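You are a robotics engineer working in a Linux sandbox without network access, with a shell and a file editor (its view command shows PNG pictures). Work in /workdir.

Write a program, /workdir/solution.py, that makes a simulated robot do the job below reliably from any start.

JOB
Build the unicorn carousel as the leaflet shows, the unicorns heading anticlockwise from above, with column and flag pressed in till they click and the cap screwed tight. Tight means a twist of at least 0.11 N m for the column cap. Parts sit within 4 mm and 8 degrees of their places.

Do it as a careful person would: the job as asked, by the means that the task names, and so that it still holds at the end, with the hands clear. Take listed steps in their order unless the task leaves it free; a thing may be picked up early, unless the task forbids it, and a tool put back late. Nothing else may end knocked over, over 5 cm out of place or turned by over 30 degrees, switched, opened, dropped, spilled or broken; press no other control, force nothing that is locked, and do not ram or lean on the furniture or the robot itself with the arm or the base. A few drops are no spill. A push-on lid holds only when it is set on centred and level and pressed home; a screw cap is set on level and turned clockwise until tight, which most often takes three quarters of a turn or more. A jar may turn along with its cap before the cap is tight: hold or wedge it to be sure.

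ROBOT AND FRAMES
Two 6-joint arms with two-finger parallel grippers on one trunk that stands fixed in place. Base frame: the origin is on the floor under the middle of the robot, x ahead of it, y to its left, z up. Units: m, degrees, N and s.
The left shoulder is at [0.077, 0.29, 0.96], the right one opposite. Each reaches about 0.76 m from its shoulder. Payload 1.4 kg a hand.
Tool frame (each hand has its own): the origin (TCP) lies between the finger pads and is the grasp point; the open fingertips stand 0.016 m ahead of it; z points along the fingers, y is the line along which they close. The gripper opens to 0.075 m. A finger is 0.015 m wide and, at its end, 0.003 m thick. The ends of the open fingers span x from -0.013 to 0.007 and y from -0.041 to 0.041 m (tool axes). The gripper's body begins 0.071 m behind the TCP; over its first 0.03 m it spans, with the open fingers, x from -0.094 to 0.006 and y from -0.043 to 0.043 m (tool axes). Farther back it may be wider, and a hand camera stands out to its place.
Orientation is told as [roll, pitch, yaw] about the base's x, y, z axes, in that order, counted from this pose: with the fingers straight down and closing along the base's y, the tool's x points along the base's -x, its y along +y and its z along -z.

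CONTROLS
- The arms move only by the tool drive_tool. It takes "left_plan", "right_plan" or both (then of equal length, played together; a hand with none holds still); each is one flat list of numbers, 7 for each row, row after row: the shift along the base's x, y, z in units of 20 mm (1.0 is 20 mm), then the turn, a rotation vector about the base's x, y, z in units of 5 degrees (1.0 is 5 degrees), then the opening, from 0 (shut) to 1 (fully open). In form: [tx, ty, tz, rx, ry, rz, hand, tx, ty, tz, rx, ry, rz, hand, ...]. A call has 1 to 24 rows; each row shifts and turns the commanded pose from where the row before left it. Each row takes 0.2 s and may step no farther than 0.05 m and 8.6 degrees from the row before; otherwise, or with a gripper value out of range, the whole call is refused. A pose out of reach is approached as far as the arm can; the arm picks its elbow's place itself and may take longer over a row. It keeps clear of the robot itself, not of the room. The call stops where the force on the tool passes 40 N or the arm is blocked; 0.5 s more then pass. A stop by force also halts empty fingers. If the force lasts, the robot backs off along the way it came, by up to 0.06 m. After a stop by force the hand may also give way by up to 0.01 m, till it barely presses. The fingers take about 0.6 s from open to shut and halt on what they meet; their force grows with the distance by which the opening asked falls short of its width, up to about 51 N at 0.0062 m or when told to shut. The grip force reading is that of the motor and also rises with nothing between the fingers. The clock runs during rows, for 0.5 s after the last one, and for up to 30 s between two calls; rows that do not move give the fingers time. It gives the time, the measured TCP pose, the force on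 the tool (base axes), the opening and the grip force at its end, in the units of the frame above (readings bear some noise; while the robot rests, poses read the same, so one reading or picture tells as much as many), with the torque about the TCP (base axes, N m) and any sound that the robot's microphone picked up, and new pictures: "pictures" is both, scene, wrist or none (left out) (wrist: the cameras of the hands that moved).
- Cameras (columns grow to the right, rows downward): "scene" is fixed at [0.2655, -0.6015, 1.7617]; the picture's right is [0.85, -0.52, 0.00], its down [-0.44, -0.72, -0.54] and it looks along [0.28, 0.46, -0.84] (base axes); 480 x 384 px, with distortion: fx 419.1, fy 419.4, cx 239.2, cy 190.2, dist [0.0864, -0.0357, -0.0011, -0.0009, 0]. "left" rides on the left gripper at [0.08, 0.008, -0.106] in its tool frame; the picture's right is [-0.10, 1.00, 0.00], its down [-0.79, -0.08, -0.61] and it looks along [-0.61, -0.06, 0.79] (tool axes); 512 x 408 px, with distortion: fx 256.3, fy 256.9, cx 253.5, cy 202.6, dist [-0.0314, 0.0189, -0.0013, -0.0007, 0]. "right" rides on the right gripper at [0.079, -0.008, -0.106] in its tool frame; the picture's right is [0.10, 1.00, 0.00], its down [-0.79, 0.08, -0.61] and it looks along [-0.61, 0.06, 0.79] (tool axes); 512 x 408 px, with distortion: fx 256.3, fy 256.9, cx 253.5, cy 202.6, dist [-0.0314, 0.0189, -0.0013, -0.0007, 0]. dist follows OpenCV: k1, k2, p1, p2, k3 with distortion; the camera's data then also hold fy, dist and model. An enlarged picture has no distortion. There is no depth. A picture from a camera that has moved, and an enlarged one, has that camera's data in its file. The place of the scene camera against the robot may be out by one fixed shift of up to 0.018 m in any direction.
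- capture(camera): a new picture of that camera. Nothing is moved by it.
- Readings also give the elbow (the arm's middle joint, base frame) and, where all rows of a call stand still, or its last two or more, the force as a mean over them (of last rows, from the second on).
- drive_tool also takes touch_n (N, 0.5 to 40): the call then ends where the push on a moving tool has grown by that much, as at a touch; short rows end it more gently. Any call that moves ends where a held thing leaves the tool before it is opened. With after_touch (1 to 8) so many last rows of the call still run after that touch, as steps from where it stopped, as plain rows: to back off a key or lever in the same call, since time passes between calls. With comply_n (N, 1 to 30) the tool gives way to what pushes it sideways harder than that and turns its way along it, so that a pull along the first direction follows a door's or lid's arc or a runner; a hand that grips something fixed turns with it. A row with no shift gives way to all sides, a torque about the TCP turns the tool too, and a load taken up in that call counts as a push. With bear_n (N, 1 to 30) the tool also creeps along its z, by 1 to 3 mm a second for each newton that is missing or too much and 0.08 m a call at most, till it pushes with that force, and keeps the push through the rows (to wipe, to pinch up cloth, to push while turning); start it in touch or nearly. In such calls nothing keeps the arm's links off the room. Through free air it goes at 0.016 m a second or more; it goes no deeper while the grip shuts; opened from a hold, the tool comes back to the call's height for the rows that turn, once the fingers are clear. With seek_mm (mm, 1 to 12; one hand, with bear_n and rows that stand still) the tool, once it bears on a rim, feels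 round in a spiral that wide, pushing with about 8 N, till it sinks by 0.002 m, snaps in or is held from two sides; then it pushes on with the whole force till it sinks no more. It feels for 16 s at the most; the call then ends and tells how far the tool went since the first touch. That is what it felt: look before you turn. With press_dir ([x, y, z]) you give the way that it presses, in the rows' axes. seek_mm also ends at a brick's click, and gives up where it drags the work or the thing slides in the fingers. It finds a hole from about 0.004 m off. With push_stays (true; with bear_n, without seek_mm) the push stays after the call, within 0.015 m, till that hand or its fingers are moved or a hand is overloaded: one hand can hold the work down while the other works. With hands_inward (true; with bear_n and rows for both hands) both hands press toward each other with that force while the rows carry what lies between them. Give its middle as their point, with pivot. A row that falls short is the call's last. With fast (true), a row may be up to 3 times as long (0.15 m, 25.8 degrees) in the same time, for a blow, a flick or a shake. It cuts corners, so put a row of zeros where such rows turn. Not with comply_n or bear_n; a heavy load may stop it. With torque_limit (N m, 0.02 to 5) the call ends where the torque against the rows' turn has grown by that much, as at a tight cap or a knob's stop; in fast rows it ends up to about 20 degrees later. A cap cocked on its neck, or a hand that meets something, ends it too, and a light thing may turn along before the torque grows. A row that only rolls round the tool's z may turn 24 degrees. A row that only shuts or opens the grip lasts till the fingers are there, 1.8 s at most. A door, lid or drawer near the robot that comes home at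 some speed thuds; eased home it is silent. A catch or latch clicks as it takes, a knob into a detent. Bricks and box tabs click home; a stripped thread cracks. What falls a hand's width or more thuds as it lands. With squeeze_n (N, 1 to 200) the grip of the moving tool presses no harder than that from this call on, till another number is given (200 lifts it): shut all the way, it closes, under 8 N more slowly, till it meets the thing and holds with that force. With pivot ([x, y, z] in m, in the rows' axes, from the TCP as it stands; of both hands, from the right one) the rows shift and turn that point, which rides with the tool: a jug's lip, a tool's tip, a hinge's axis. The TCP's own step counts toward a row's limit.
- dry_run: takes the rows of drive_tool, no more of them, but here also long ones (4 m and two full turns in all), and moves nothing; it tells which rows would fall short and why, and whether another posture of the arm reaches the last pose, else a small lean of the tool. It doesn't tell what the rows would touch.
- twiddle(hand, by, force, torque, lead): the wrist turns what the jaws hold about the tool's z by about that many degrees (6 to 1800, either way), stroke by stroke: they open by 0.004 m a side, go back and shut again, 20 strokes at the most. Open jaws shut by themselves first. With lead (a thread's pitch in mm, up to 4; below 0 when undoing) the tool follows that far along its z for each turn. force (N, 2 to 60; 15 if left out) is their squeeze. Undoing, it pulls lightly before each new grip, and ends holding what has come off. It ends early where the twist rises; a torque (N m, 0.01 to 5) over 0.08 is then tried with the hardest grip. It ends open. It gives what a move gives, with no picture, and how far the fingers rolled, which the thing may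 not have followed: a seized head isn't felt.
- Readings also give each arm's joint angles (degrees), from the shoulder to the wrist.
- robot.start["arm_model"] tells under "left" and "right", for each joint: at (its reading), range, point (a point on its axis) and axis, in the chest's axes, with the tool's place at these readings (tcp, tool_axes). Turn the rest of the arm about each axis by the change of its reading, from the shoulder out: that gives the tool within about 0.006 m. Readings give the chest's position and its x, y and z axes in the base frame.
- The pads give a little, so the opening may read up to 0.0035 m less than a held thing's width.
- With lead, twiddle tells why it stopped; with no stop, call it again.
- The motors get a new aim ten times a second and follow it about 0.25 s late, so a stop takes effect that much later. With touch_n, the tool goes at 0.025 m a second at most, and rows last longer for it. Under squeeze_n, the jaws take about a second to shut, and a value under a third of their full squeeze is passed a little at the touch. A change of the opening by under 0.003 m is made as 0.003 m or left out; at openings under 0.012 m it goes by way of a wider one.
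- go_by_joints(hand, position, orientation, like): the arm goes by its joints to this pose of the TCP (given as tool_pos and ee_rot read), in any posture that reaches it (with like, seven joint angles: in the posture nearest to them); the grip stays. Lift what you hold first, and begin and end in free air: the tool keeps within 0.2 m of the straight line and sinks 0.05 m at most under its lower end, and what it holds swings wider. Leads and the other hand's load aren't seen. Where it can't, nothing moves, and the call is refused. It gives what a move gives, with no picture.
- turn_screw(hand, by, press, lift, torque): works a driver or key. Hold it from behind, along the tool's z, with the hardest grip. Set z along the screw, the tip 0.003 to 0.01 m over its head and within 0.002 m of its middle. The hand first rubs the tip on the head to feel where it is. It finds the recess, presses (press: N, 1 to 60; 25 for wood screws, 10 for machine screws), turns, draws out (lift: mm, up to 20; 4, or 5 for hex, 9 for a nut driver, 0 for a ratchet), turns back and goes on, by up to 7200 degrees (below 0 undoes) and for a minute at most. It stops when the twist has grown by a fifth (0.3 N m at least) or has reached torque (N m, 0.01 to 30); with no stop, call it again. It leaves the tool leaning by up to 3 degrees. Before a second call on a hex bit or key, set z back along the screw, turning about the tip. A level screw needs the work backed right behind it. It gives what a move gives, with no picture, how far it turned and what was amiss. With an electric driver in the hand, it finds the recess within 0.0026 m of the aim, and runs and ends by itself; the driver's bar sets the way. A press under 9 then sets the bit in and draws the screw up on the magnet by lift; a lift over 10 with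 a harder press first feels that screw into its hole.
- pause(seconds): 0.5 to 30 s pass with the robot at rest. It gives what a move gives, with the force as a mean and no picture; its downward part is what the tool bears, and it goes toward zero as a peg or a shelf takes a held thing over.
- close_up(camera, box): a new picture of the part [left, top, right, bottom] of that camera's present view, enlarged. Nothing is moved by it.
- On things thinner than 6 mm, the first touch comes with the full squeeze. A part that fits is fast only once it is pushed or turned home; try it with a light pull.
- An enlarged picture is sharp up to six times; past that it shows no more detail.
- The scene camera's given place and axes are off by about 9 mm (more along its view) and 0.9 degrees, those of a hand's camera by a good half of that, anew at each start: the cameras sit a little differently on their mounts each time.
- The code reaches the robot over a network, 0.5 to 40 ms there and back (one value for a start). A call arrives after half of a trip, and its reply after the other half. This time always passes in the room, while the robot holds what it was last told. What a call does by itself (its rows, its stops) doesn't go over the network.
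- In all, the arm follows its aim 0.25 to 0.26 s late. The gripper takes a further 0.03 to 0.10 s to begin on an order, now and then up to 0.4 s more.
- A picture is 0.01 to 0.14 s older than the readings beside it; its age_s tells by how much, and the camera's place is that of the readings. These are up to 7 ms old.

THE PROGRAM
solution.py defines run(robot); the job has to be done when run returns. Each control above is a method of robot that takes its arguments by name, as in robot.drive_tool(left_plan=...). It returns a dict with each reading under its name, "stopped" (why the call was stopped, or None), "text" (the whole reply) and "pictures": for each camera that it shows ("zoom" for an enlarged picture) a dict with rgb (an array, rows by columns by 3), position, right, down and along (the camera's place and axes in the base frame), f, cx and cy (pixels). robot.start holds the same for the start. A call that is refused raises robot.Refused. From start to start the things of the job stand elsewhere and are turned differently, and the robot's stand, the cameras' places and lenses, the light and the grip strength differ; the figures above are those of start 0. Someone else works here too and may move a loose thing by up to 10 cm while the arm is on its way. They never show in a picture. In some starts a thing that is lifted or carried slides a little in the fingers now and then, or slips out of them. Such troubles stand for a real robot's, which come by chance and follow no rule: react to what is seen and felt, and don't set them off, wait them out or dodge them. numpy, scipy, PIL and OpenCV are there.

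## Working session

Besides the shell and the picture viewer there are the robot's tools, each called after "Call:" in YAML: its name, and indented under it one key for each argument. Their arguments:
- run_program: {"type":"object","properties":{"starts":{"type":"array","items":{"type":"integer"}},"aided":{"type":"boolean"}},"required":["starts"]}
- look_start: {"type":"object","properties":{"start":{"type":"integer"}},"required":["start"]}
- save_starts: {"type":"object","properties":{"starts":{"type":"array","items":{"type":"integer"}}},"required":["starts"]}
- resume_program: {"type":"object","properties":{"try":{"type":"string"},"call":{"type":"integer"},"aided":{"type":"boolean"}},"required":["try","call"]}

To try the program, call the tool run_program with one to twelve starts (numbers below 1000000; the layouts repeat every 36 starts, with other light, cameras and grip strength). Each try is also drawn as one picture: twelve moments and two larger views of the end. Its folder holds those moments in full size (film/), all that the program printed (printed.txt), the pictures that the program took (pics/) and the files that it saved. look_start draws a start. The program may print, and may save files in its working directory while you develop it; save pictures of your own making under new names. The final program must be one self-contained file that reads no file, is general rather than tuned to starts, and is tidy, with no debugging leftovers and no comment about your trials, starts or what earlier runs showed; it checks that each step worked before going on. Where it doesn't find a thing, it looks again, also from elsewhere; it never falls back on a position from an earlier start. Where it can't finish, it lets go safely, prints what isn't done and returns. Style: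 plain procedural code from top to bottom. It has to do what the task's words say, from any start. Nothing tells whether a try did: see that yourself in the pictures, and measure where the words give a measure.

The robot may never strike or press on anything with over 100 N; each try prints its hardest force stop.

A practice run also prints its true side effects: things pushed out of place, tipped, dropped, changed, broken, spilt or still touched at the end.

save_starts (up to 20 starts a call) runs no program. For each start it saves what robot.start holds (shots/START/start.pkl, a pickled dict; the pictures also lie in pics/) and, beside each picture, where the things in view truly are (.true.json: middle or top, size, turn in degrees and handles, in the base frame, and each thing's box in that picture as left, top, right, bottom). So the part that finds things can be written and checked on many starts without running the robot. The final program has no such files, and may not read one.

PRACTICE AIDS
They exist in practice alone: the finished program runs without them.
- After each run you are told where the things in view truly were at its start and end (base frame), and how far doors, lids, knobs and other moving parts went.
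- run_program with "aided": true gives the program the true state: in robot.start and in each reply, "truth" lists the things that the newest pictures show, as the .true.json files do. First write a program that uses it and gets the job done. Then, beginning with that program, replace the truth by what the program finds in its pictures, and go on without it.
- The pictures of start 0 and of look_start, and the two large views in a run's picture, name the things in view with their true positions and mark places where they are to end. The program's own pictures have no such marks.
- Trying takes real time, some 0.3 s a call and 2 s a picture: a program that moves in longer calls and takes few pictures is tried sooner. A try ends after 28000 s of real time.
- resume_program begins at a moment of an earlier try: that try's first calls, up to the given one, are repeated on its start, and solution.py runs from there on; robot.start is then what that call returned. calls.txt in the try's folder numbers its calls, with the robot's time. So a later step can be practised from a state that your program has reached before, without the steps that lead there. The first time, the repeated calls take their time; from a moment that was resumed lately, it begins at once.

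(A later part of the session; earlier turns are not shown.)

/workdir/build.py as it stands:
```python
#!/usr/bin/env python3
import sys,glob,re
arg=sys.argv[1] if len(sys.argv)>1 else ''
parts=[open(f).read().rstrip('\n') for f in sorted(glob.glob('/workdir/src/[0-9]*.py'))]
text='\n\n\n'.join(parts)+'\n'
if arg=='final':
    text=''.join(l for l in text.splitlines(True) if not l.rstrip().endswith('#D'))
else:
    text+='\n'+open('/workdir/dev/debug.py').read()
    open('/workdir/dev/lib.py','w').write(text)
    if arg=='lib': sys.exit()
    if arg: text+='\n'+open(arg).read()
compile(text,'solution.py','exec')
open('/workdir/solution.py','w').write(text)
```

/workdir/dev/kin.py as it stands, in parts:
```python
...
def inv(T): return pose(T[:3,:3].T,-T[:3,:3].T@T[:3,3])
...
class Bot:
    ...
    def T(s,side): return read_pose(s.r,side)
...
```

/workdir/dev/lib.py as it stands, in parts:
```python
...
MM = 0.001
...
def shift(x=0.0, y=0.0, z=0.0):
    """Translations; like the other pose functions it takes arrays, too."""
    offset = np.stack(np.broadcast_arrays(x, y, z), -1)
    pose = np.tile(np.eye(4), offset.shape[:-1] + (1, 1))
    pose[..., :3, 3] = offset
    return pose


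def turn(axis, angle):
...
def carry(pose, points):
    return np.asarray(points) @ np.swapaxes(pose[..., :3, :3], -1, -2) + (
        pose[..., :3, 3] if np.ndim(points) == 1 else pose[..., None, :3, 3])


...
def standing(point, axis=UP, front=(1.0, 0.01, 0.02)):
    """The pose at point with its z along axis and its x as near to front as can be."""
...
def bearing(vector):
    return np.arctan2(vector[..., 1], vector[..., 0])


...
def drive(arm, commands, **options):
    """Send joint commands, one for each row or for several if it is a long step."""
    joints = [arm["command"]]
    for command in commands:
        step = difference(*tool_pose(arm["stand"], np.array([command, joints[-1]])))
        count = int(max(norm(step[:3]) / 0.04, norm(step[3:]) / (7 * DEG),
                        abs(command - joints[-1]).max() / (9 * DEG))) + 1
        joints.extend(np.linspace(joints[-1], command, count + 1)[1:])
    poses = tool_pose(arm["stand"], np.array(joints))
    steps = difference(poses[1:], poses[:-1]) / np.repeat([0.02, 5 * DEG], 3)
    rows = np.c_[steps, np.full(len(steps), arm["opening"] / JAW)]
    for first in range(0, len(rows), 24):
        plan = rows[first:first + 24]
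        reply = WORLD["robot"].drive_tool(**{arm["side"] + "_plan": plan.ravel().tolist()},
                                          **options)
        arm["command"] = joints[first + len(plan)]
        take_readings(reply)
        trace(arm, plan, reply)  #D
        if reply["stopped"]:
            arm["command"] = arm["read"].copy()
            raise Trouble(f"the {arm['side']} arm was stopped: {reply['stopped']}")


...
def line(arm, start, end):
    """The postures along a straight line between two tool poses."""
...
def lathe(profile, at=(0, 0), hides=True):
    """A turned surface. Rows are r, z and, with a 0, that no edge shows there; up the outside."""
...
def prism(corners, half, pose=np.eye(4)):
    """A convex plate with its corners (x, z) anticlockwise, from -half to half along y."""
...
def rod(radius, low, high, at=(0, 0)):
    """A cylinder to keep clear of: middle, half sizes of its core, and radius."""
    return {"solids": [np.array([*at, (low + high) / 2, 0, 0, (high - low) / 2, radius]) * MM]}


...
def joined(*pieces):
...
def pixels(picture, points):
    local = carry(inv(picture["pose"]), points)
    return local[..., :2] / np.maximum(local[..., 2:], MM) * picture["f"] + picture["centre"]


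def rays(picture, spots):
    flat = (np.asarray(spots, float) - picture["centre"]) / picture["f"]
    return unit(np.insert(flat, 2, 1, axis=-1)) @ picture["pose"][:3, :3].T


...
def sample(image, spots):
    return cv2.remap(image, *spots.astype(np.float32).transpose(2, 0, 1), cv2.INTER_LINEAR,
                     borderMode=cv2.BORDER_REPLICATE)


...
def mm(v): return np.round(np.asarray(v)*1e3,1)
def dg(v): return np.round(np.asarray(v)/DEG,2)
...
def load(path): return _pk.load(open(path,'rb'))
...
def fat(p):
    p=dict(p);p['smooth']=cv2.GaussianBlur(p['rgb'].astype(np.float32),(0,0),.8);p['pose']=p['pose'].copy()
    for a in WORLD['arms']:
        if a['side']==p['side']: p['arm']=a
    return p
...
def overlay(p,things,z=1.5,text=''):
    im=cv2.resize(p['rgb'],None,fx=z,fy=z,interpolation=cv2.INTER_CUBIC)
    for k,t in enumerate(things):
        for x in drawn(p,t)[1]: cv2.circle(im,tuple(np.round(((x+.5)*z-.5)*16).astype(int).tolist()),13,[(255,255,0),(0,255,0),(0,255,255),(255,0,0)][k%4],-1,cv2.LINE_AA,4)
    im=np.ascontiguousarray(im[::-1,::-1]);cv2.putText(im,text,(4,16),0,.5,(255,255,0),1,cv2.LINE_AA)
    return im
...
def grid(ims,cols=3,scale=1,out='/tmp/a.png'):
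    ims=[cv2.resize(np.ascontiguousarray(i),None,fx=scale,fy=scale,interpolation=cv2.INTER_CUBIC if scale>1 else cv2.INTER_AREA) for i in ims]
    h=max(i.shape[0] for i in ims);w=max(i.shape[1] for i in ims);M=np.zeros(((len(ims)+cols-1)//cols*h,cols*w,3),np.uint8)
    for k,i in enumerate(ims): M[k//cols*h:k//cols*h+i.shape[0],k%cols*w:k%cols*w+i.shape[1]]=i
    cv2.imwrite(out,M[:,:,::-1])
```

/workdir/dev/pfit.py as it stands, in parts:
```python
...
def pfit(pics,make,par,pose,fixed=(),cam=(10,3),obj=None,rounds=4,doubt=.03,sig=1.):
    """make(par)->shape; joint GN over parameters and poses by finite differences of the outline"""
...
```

```bash
cd /workdir; python3 - <<'EOF'
s=open('src/30_motion.py').read()
s=s.replace('''    """Send joint commands, one for each row or for several if it is a long step."""
    joints = [arm["command"]]
    for command in commands:''','''    """Send joint commands, a row or more for each, and give the wrist time to come to rest."""
    joints = [arm["command"]]
    for command in list(commands) + [commands[-1]] * 2:''')
open('src/30_motion.py','w').write(s)
EOF
./build.py lib; cd dev; python3 - <<'EOF'
from lib import *
A=load('../runs/016_start0/parts.pkl')['pics'];B=load('../runs/016_start3/parts.pkl')['pics']
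print([(i,p['tag']) for i,p in enumerate(A)][::2]);print([(i,p['tag']) for i,p in enumerate(B)][::2])
sel=lambda L,t:[p['rgb'][::-1,::-1] for p in L if p['tag']==t]
grid(sel(A,'column')+sel(B,'column')+sel(B,'flag')+sel(B,'unicorn'),5,.6)
EOF
```

```text
[(0, 'column'), (2, 'column'), (4, 'column'), (6, 'straw'), (8, 'straw'), (10, 'short'), (12, 'short'), (14, 'short'), (16, 'pole'), (18, 'pole'), (20, 'rboard'), (22, 'rboard'), (24, 'cap'), (26, 'cap'), (28, 'crown'), (30, 'crown'), (32, 'crown'), (34, 'flag'), (36, 'flag'), (38, 'canopy'), (40, 'canopy'), (42, 'canopy'), (44, 'unicorn'), (46, 'unicorn'), (48, 'lboard'), (50, 'lboard')]
[(0, 'column'), (2, 'column'), (4, 'column'), (6, 'crown'), (8, 'crown'), (10, 'rboard'), (12, 'rboard'), (14, 'cap'), (16, 'cap'), (18, 'flag'), (20, 'flag'), (22, 'flag'), (24, 'unicorn'), (26, 'unicorn'), (28, 'canopy'), (30, 'canopy'), (32, 'canopy'), (34, 'lboard')]
```

View /tmp/a.png

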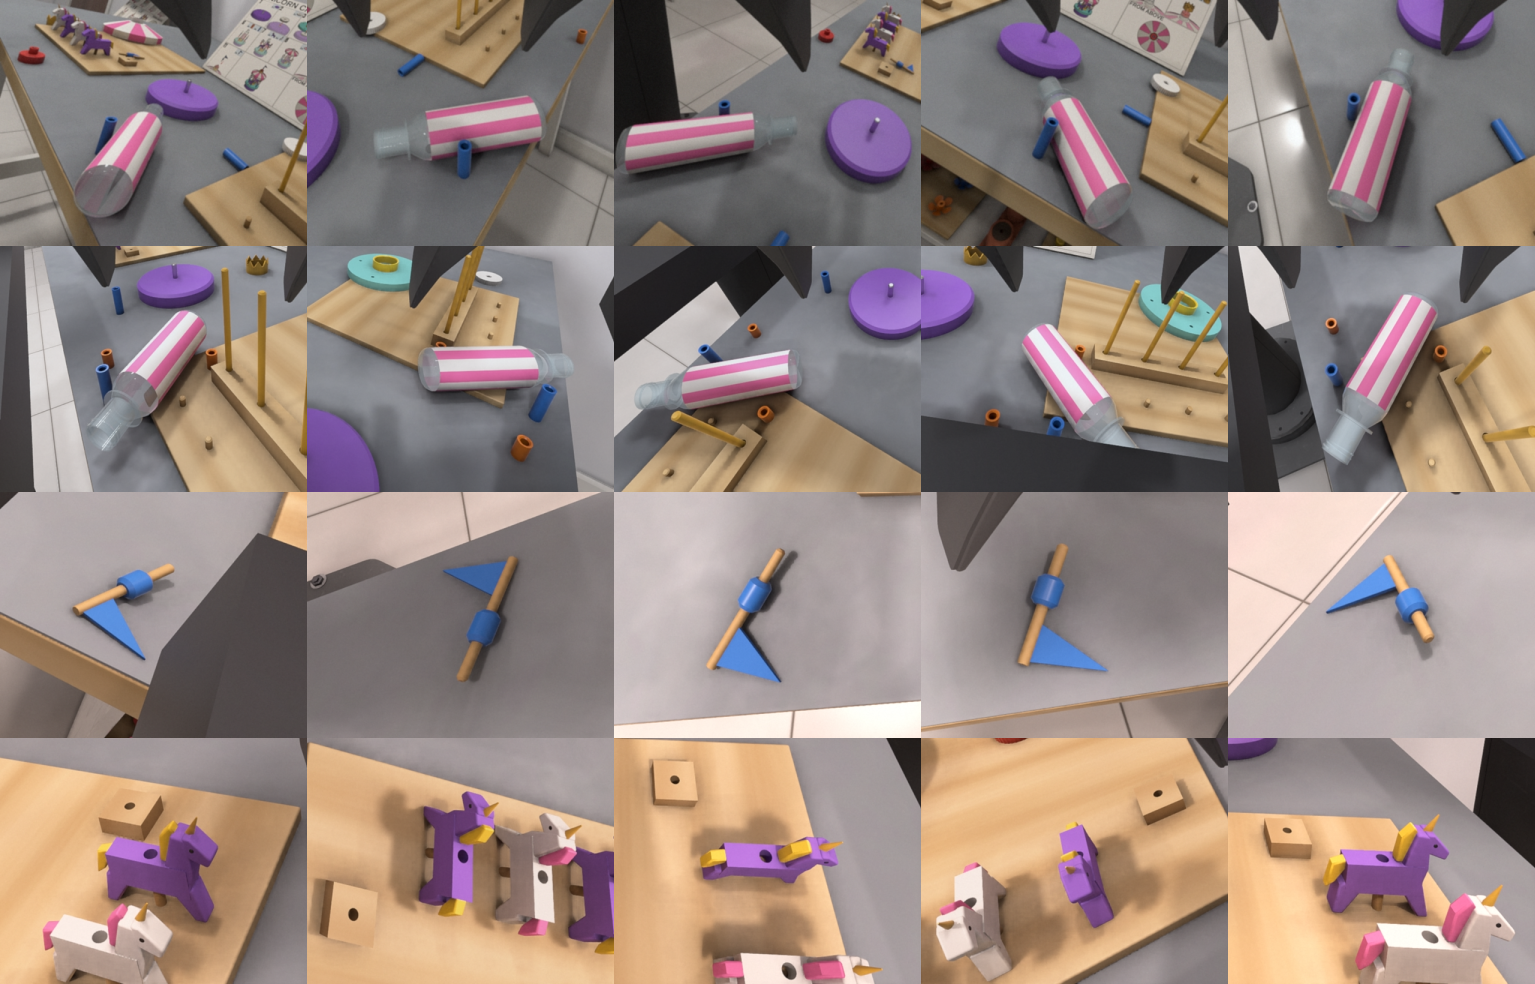

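```bash
cd /workdir/dev; cat > meas.py <<'EOF'
from pfit import *
A=[fat(p) for p in load('../runs/016_start0/parts.pkl')['pics']];B=[fat(p) for p in load('../runs/016_start3/parts.pkl')['pics']]
sel=lambda L,t:[p for p in L if p['tag']==t]
def tri(pics,clicks,s=.6):
    M=np.zeros((3,3));b=np.zeros(3);w,h=round(512*s),round(408*s)
    for i,(x,y) in clicks.items():
        p=pics[i];d=rays(p,np.array([511-(x%w+.5)/s+.5,407-(y%h+.5)/s+.5]));P=np.eye(3)-np.outer(d,d);M+=P;b+=P@p['pose'][:3,3]
    return np.linalg.solve(M,b)
def rect(p,T,lo,hi,s=4,off=0,ax=(0,2),face=False,step=5,gam=.8):
    if face: T=T@turn(Z,bearing(carry(inv(T),p['pose'][:3,3]))+np.pi/2)
    a=np.arange(lo[0],hi[0],1/s);b=np.arange(hi[1],lo[1],-1/s);Aa,Bb=np.meshgrid(a,b)
    P=np.full(Aa.shape+(3,),float(off));P[...,ax[0]]=Aa;P[...,ax[1]]=Bb
    im=sample(p['rgb'],pixels(p,carry(T,P*MM)));im=(255*(im/255)**gam).astype(np.uint8);ov=im.copy()
    for x in range(int(np.ceil(lo[0]/step))*step,int(hi[0]),step):
        X_=int((x-lo[0])*s);cv2.line(ov,(X_,0),(X_,im.shape[0]),(255,255,0) if x%(2*step)==0 else (0,255,255),1)
        if x%(2*step)==0: cv2.putText(im,str(x),(X_+2,12),0,.4,(255,0,0),1)
    for y in range(int(np.ceil(lo[1]/step))*step,int(hi[1]),step):
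        Y_=int((hi[1]-y)*s);cv2.line(ov,(0,Y_),(im.shape[1],Y_),(255,255,0) if y%(2*step)==0 else (0,255,255),1)
        if y%(2*step)==0: cv2.putText(im,str(y),(2,Y_-2),0,.4,(255,0,0),1)
    return cv2.addWeighted(im,.8,ov,.2,0)
F=sel(B,'flag');tip=tri(F,{2:(781,551),3:(1063,546),0:(173,569)});top=tri(F,{2:(711,666),3:(1024,662),0:(77,610)});pt=tri(F,{0:(144,659),2:(780,681),3:(1107,670)})
TF=standing(tip,top-tip,pt-top)
C=sel(A,'column');ctop=tri(C,{1:(376,146),2:(795,127),4:(1405,52)});cbot=tri(C,{0:(100,191),3:(1108,203),4:(1352,210)});TC=standing(cbot,ctop-cbot)
U=sel(B,'unicorn');hole=tri(U,{0:(150,854),1:(463,856),2:(766,855),4:(1382,858)});horn=tri(U,{0:(203,816),4:(1438,814),2:(842,840)})
TU=shift(hole[0],hole[1],.749)@turn(Z,bearing(horn-hole))
EOF
python3 - <<'EOF'
from meas import *
print(mm(tip),mm(top),mm(pt),mm(cbot),mm(ctop),mm(norm(ctop-cbot)),mm(hole),mm(horn),dg(bearing(horn-hole)))
ims=[rect(F[2],TF,(-10,-4),(40,64),8),rect(U[4],TU,(-34,-4),(40,64),8,off=6),rect(C[1],TC,(-28,-10),(28,175),2.95,face=True,step=10),rect(C[4],TC,(-28,105),(28,173),8,face=True)]
h=max(i.shape[0] for i in ims);cv2.imwrite('/tmp/a.png',np.hstack([np.pad(i,((0,h-i.shape[0]),(0,0),(0,0))) for i in ims])[:,:,::-1])
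EOF
```

```text
[246.7 432.2 750.7] [198.9 461.8 744.8] [190.8 428.1 742.3] [ 388.2 -200.5  763.1] [499.3 -83.8 756.8] 161.2 [309.3 209.5 781.1] [280.9 208.5 807.7] -177.88
```

View /tmp/a.png

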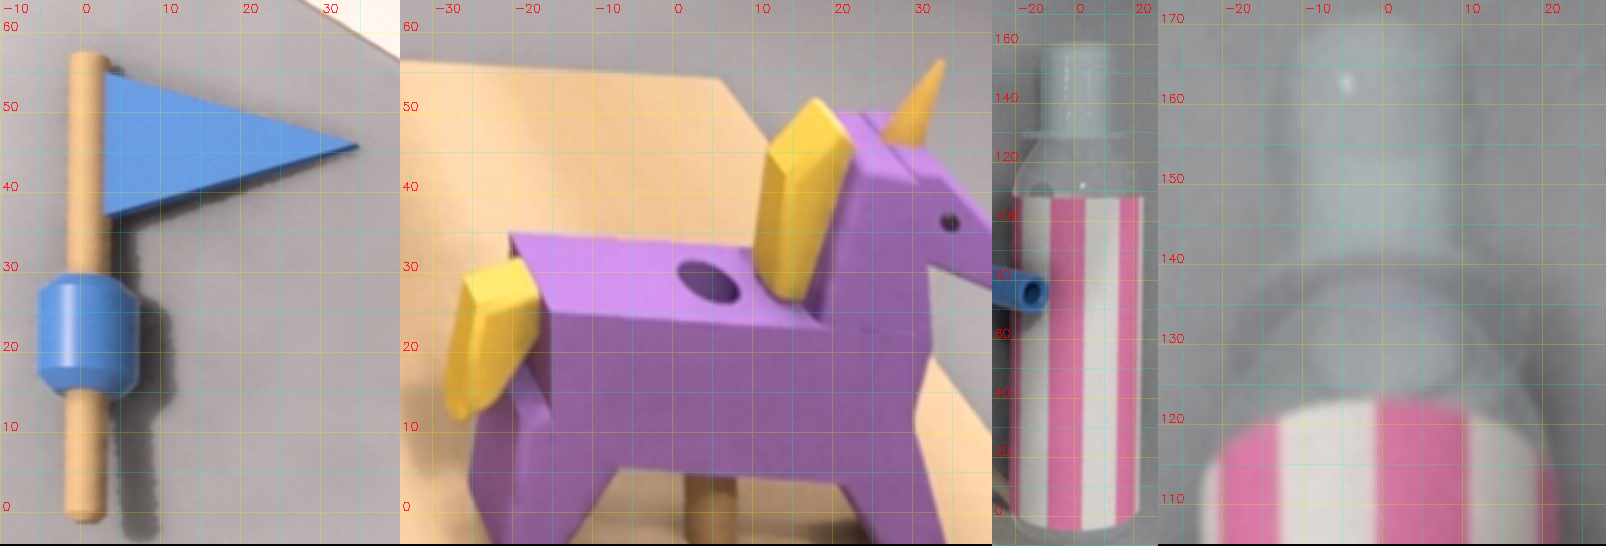

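```bash
cd /workdir/dev; python3 - <<'EOF'
from meas import *
cam=(1,.15);ims=[]
def go(pics,mk,par,T,obj=(10,10),fixed=(),show=(0,),doubt=.006):
    t=pfit(pics,mk,par,T,rounds=7,cam=cam,obj=obj,doubt=doubt,fixed=fixed);ims.extend(overlay(pics[i],[t],1) for i in show);return t
mk=lambda q:joined(lathe([(0,0),(q['rt'],0),(q['r'],q['c']),(q['r'],q['b0']),(q['rb'],q['b0']),(q['R'],q['b1']),(q['R'],q['b2']),(q['rb'],q['b3']),(q['r'],q['b3']),(q['r'],q['L']),(0,q['L'])]),prism([(2,q['p0']),(q['px'],q['pz']),(2,q['p1'])],q['th']),rod(6,0,58))
go(F,mk,dict(rt=1.6,r=2.5,c=1,b0=16,rb=4.5,R=6.2,b1=18,b2=28.5,b3=30.5,L=58,p0=38,px=35,pz=47,p1=56,th=.7),TF@shift(.0008,0,-.001),show=(0,2))
mk=lambda q:joined(lathe([(0,0),(q['r0'],0),(q['R'],q['z0']),(q['R'],q['z1']),(q['r2'],q['z2'],0),(q['rn'],q['z3'],0),(q['rf'],q['z3']),(q['rf'],q['z4']),(q['rn'],q['z4']),(q['rn'],q['L']),(0,q['L'])]),rod(22,0,160))
go(C,mk,dict(r0=20,R=22,z0=3,z1=108,r2=18.5,z2=121,rn=12,z3=129,rf=17,z4=131,L=160),TC,show=(1,),fixed=['z2'])
P=sel(A,'cap')
mk=lambda q:joined(lathe([(0,0),(q['R'],0),(q['R'],q['h1']),(q['r1'],q['h2']),(q['rb'],q['h2']),(q['rb'],q['H']),(q['rc'],q['H']),(q['ri'],q['hc']),(q['ri'],10,0)]),rod(17,0,25))
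c=P[0]['c'];go(P,mk,dict(R=15,h1=12,r1=14,h2=13,rb=5.3,H=22,rc=4,ri=2.6,hc=20.5),shift(c[0],c[1],.74),obj=((20,20,1),1),show=(0,1),doubt=.02)
P=sel(A,'canopy');c=P[0]['c']
mk=lambda q:joined(lathe([(0,0),(80,0),(80,q['h1']),(q['r1'],q['h2']),(q['rc'],q['h3']),(q['rc'],56),(q['ri'],56),(q['ri'],40,0)]),rod(80,0,56))
P=sel(B,'canopy');c=P[0]['c'];go(P,mk,dict(h1=14,r1=23,h2=43,rc=15.5,h3=44,ri=13),shift(c[0],c[1],.748),show=(0,))
grid(ims,3)
ims=[rect(U[4],TU,(-34,-4),(40,64),8,off=-6),rect(U[2],TU,(-34,-12),(40,12),8,off=32,ax=(0,1))]
cv2.imwrite('/tmp/b.png',np.vstack(ims)[:,:,::-1])
EOF
```

```text
match [0.8531 0.9175 0.8242 0.9234 0.9208] {'rt': (1.41, 0.09), 'r': (2.45, 0.02), 'c': (0.97, 0.09), 'b0': (16.03, 0.08), 'rb': (3.88, 0.06), 'R': (5.95, 0.03), 'b1': (18.05, 0.08), 'b2': (28.16, 0.09), 'b3': (30.15, 0.09), 'L': (58.06, 0.12), 'p0': (38.15, 0.1), 'px': (33.85, 0.12), 'pz': (47.19, 0.11), 'p1': (56.12, 0.12), 'th': (0.67, 0.07)} pose [249.5 432.  750.4] [-0.847  0.519 -0.115]
match [0.7806 0.7434 0.6524 0.7487 0.8165] {'r0': (21.03, 0.14), 'R': (22.13, 0.04), 'z0': (3.87, 0.15), 'z1': (108.83, 0.16), 'r2': (17.66, 0.27), 'rn': (12.87, 0.13), 'z3': (129.69, 0.27), 'rf': (16.27, 0.24), 'z4': (129.62, 0.23), 'L': (158.52, 0.24)} pose [ 388.2 -200.5  762.7] [ 0.684  0.73  -0.008]
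match [0.5015 0.5549 0.5621 0.685  0.5163] {'R': (15.47, 0.02), 'h1': (13.21, 0.1), 'r1': (15.32, 0.03), 'h2': (13.59, 0.07), 'rb': (5.43, 0.04), 'H': (23.34, 0.09), 'rc': (4.02, 0.04), 'ri': (2.71, 0.04), 'hc': (22.07, 0.11)} pose [409.1 148.1 740.7] [0.    0.002 1.   ]
match [0.9105 0.8643 0.8679 0.8259 0.7817] {'h1': (17.67, 0.09), 'r1': (23.54, 0.12), 'h2': (43.97, 0.17), 'rc': (16.27, 0.08), 'h3': (45.82, 0.2), 'ri': (13.79, 0.06)} pose [484.2 369.  749.9] [0.035 0.091 0.995]
```

View /tmp/a.png

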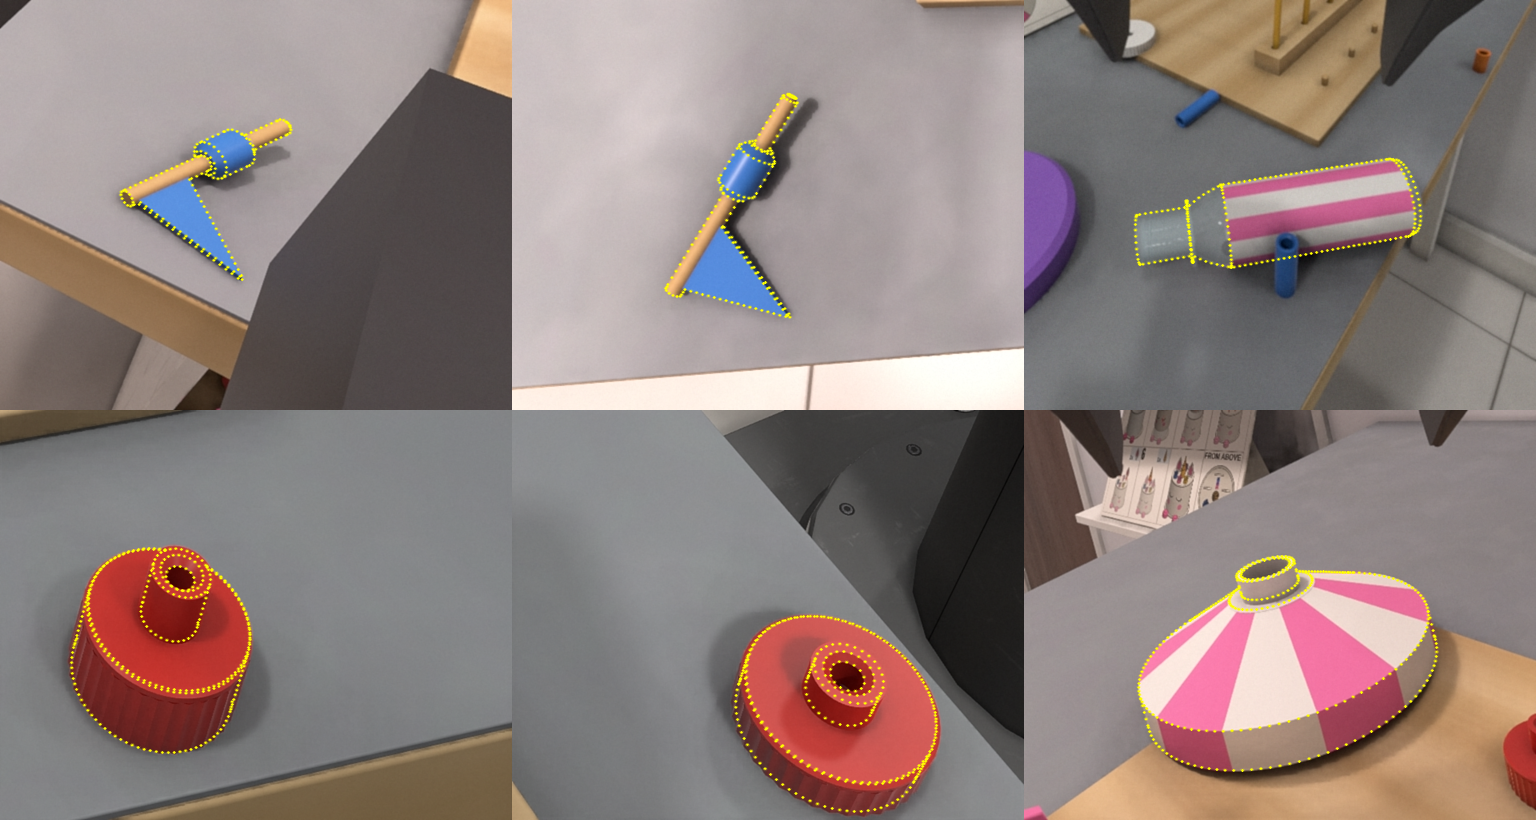

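View /tmp/b.png

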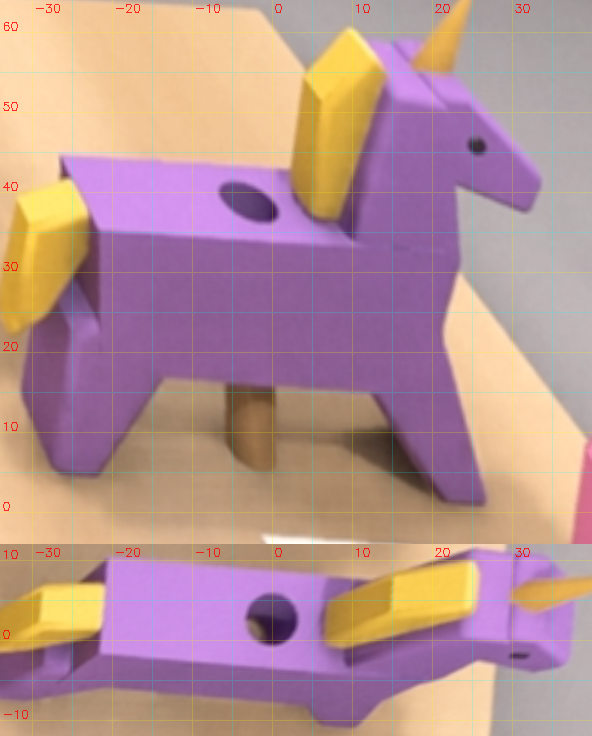

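```bash
cd /workdir; ls; ls src dev runs | head -80; wc -l src/*.py dev/*.py
```

```text
build.py
dev
mont.py
pics
runs
shots
solution.py
src
start0
dev:
__pycache__
cal.pkl
cal1.py
cal2.py
cal3.py
cal4.py
debug.py
fit.py
kin.py
lib.py
meas.py
pfit.py
plot.py
rect.py
show.py
t_cal.py
t_parts.py

runs:
002_start0
003_start0
004_start0
005_start3
005_start4
006_start4
007_start3
007_start4
008_start0
009_start1
010_start0
011_start0
012_start0
013_start3
014_start0
014_start3
015_start0
015_start3
016_start0
016_start3

src:
10_poses.py
20_arm.py
30_motion.py
40_shapes.py
45_parts.py
50_room.py
60_vision.py
65_views.py
99_run.py
   101 src/10_poses.py
   115 src/20_arm.py
   126 src/30_motion.py
    80 src/40_shapes.py
    13 src/45_parts.py
   126 src/50_room.py
   252 src/60_vision.py
   120 src/65_views.py
     0 src/99_run.py
    29 dev/cal1.py
    14 dev/cal2.py
    40 dev/cal3.py
    31 dev/cal4.py
    41 dev/debug.py
   123 dev/fit.py
    91 dev/kin.py
   992 dev/lib.py
    25 dev/meas.py
    44 dev/pfit.py
    17 dev/plot.py
    14 dev/rect.py
    12 dev/show.py
    31 dev/t_cal.py
    39 dev/t_parts.py
  2476 total
```

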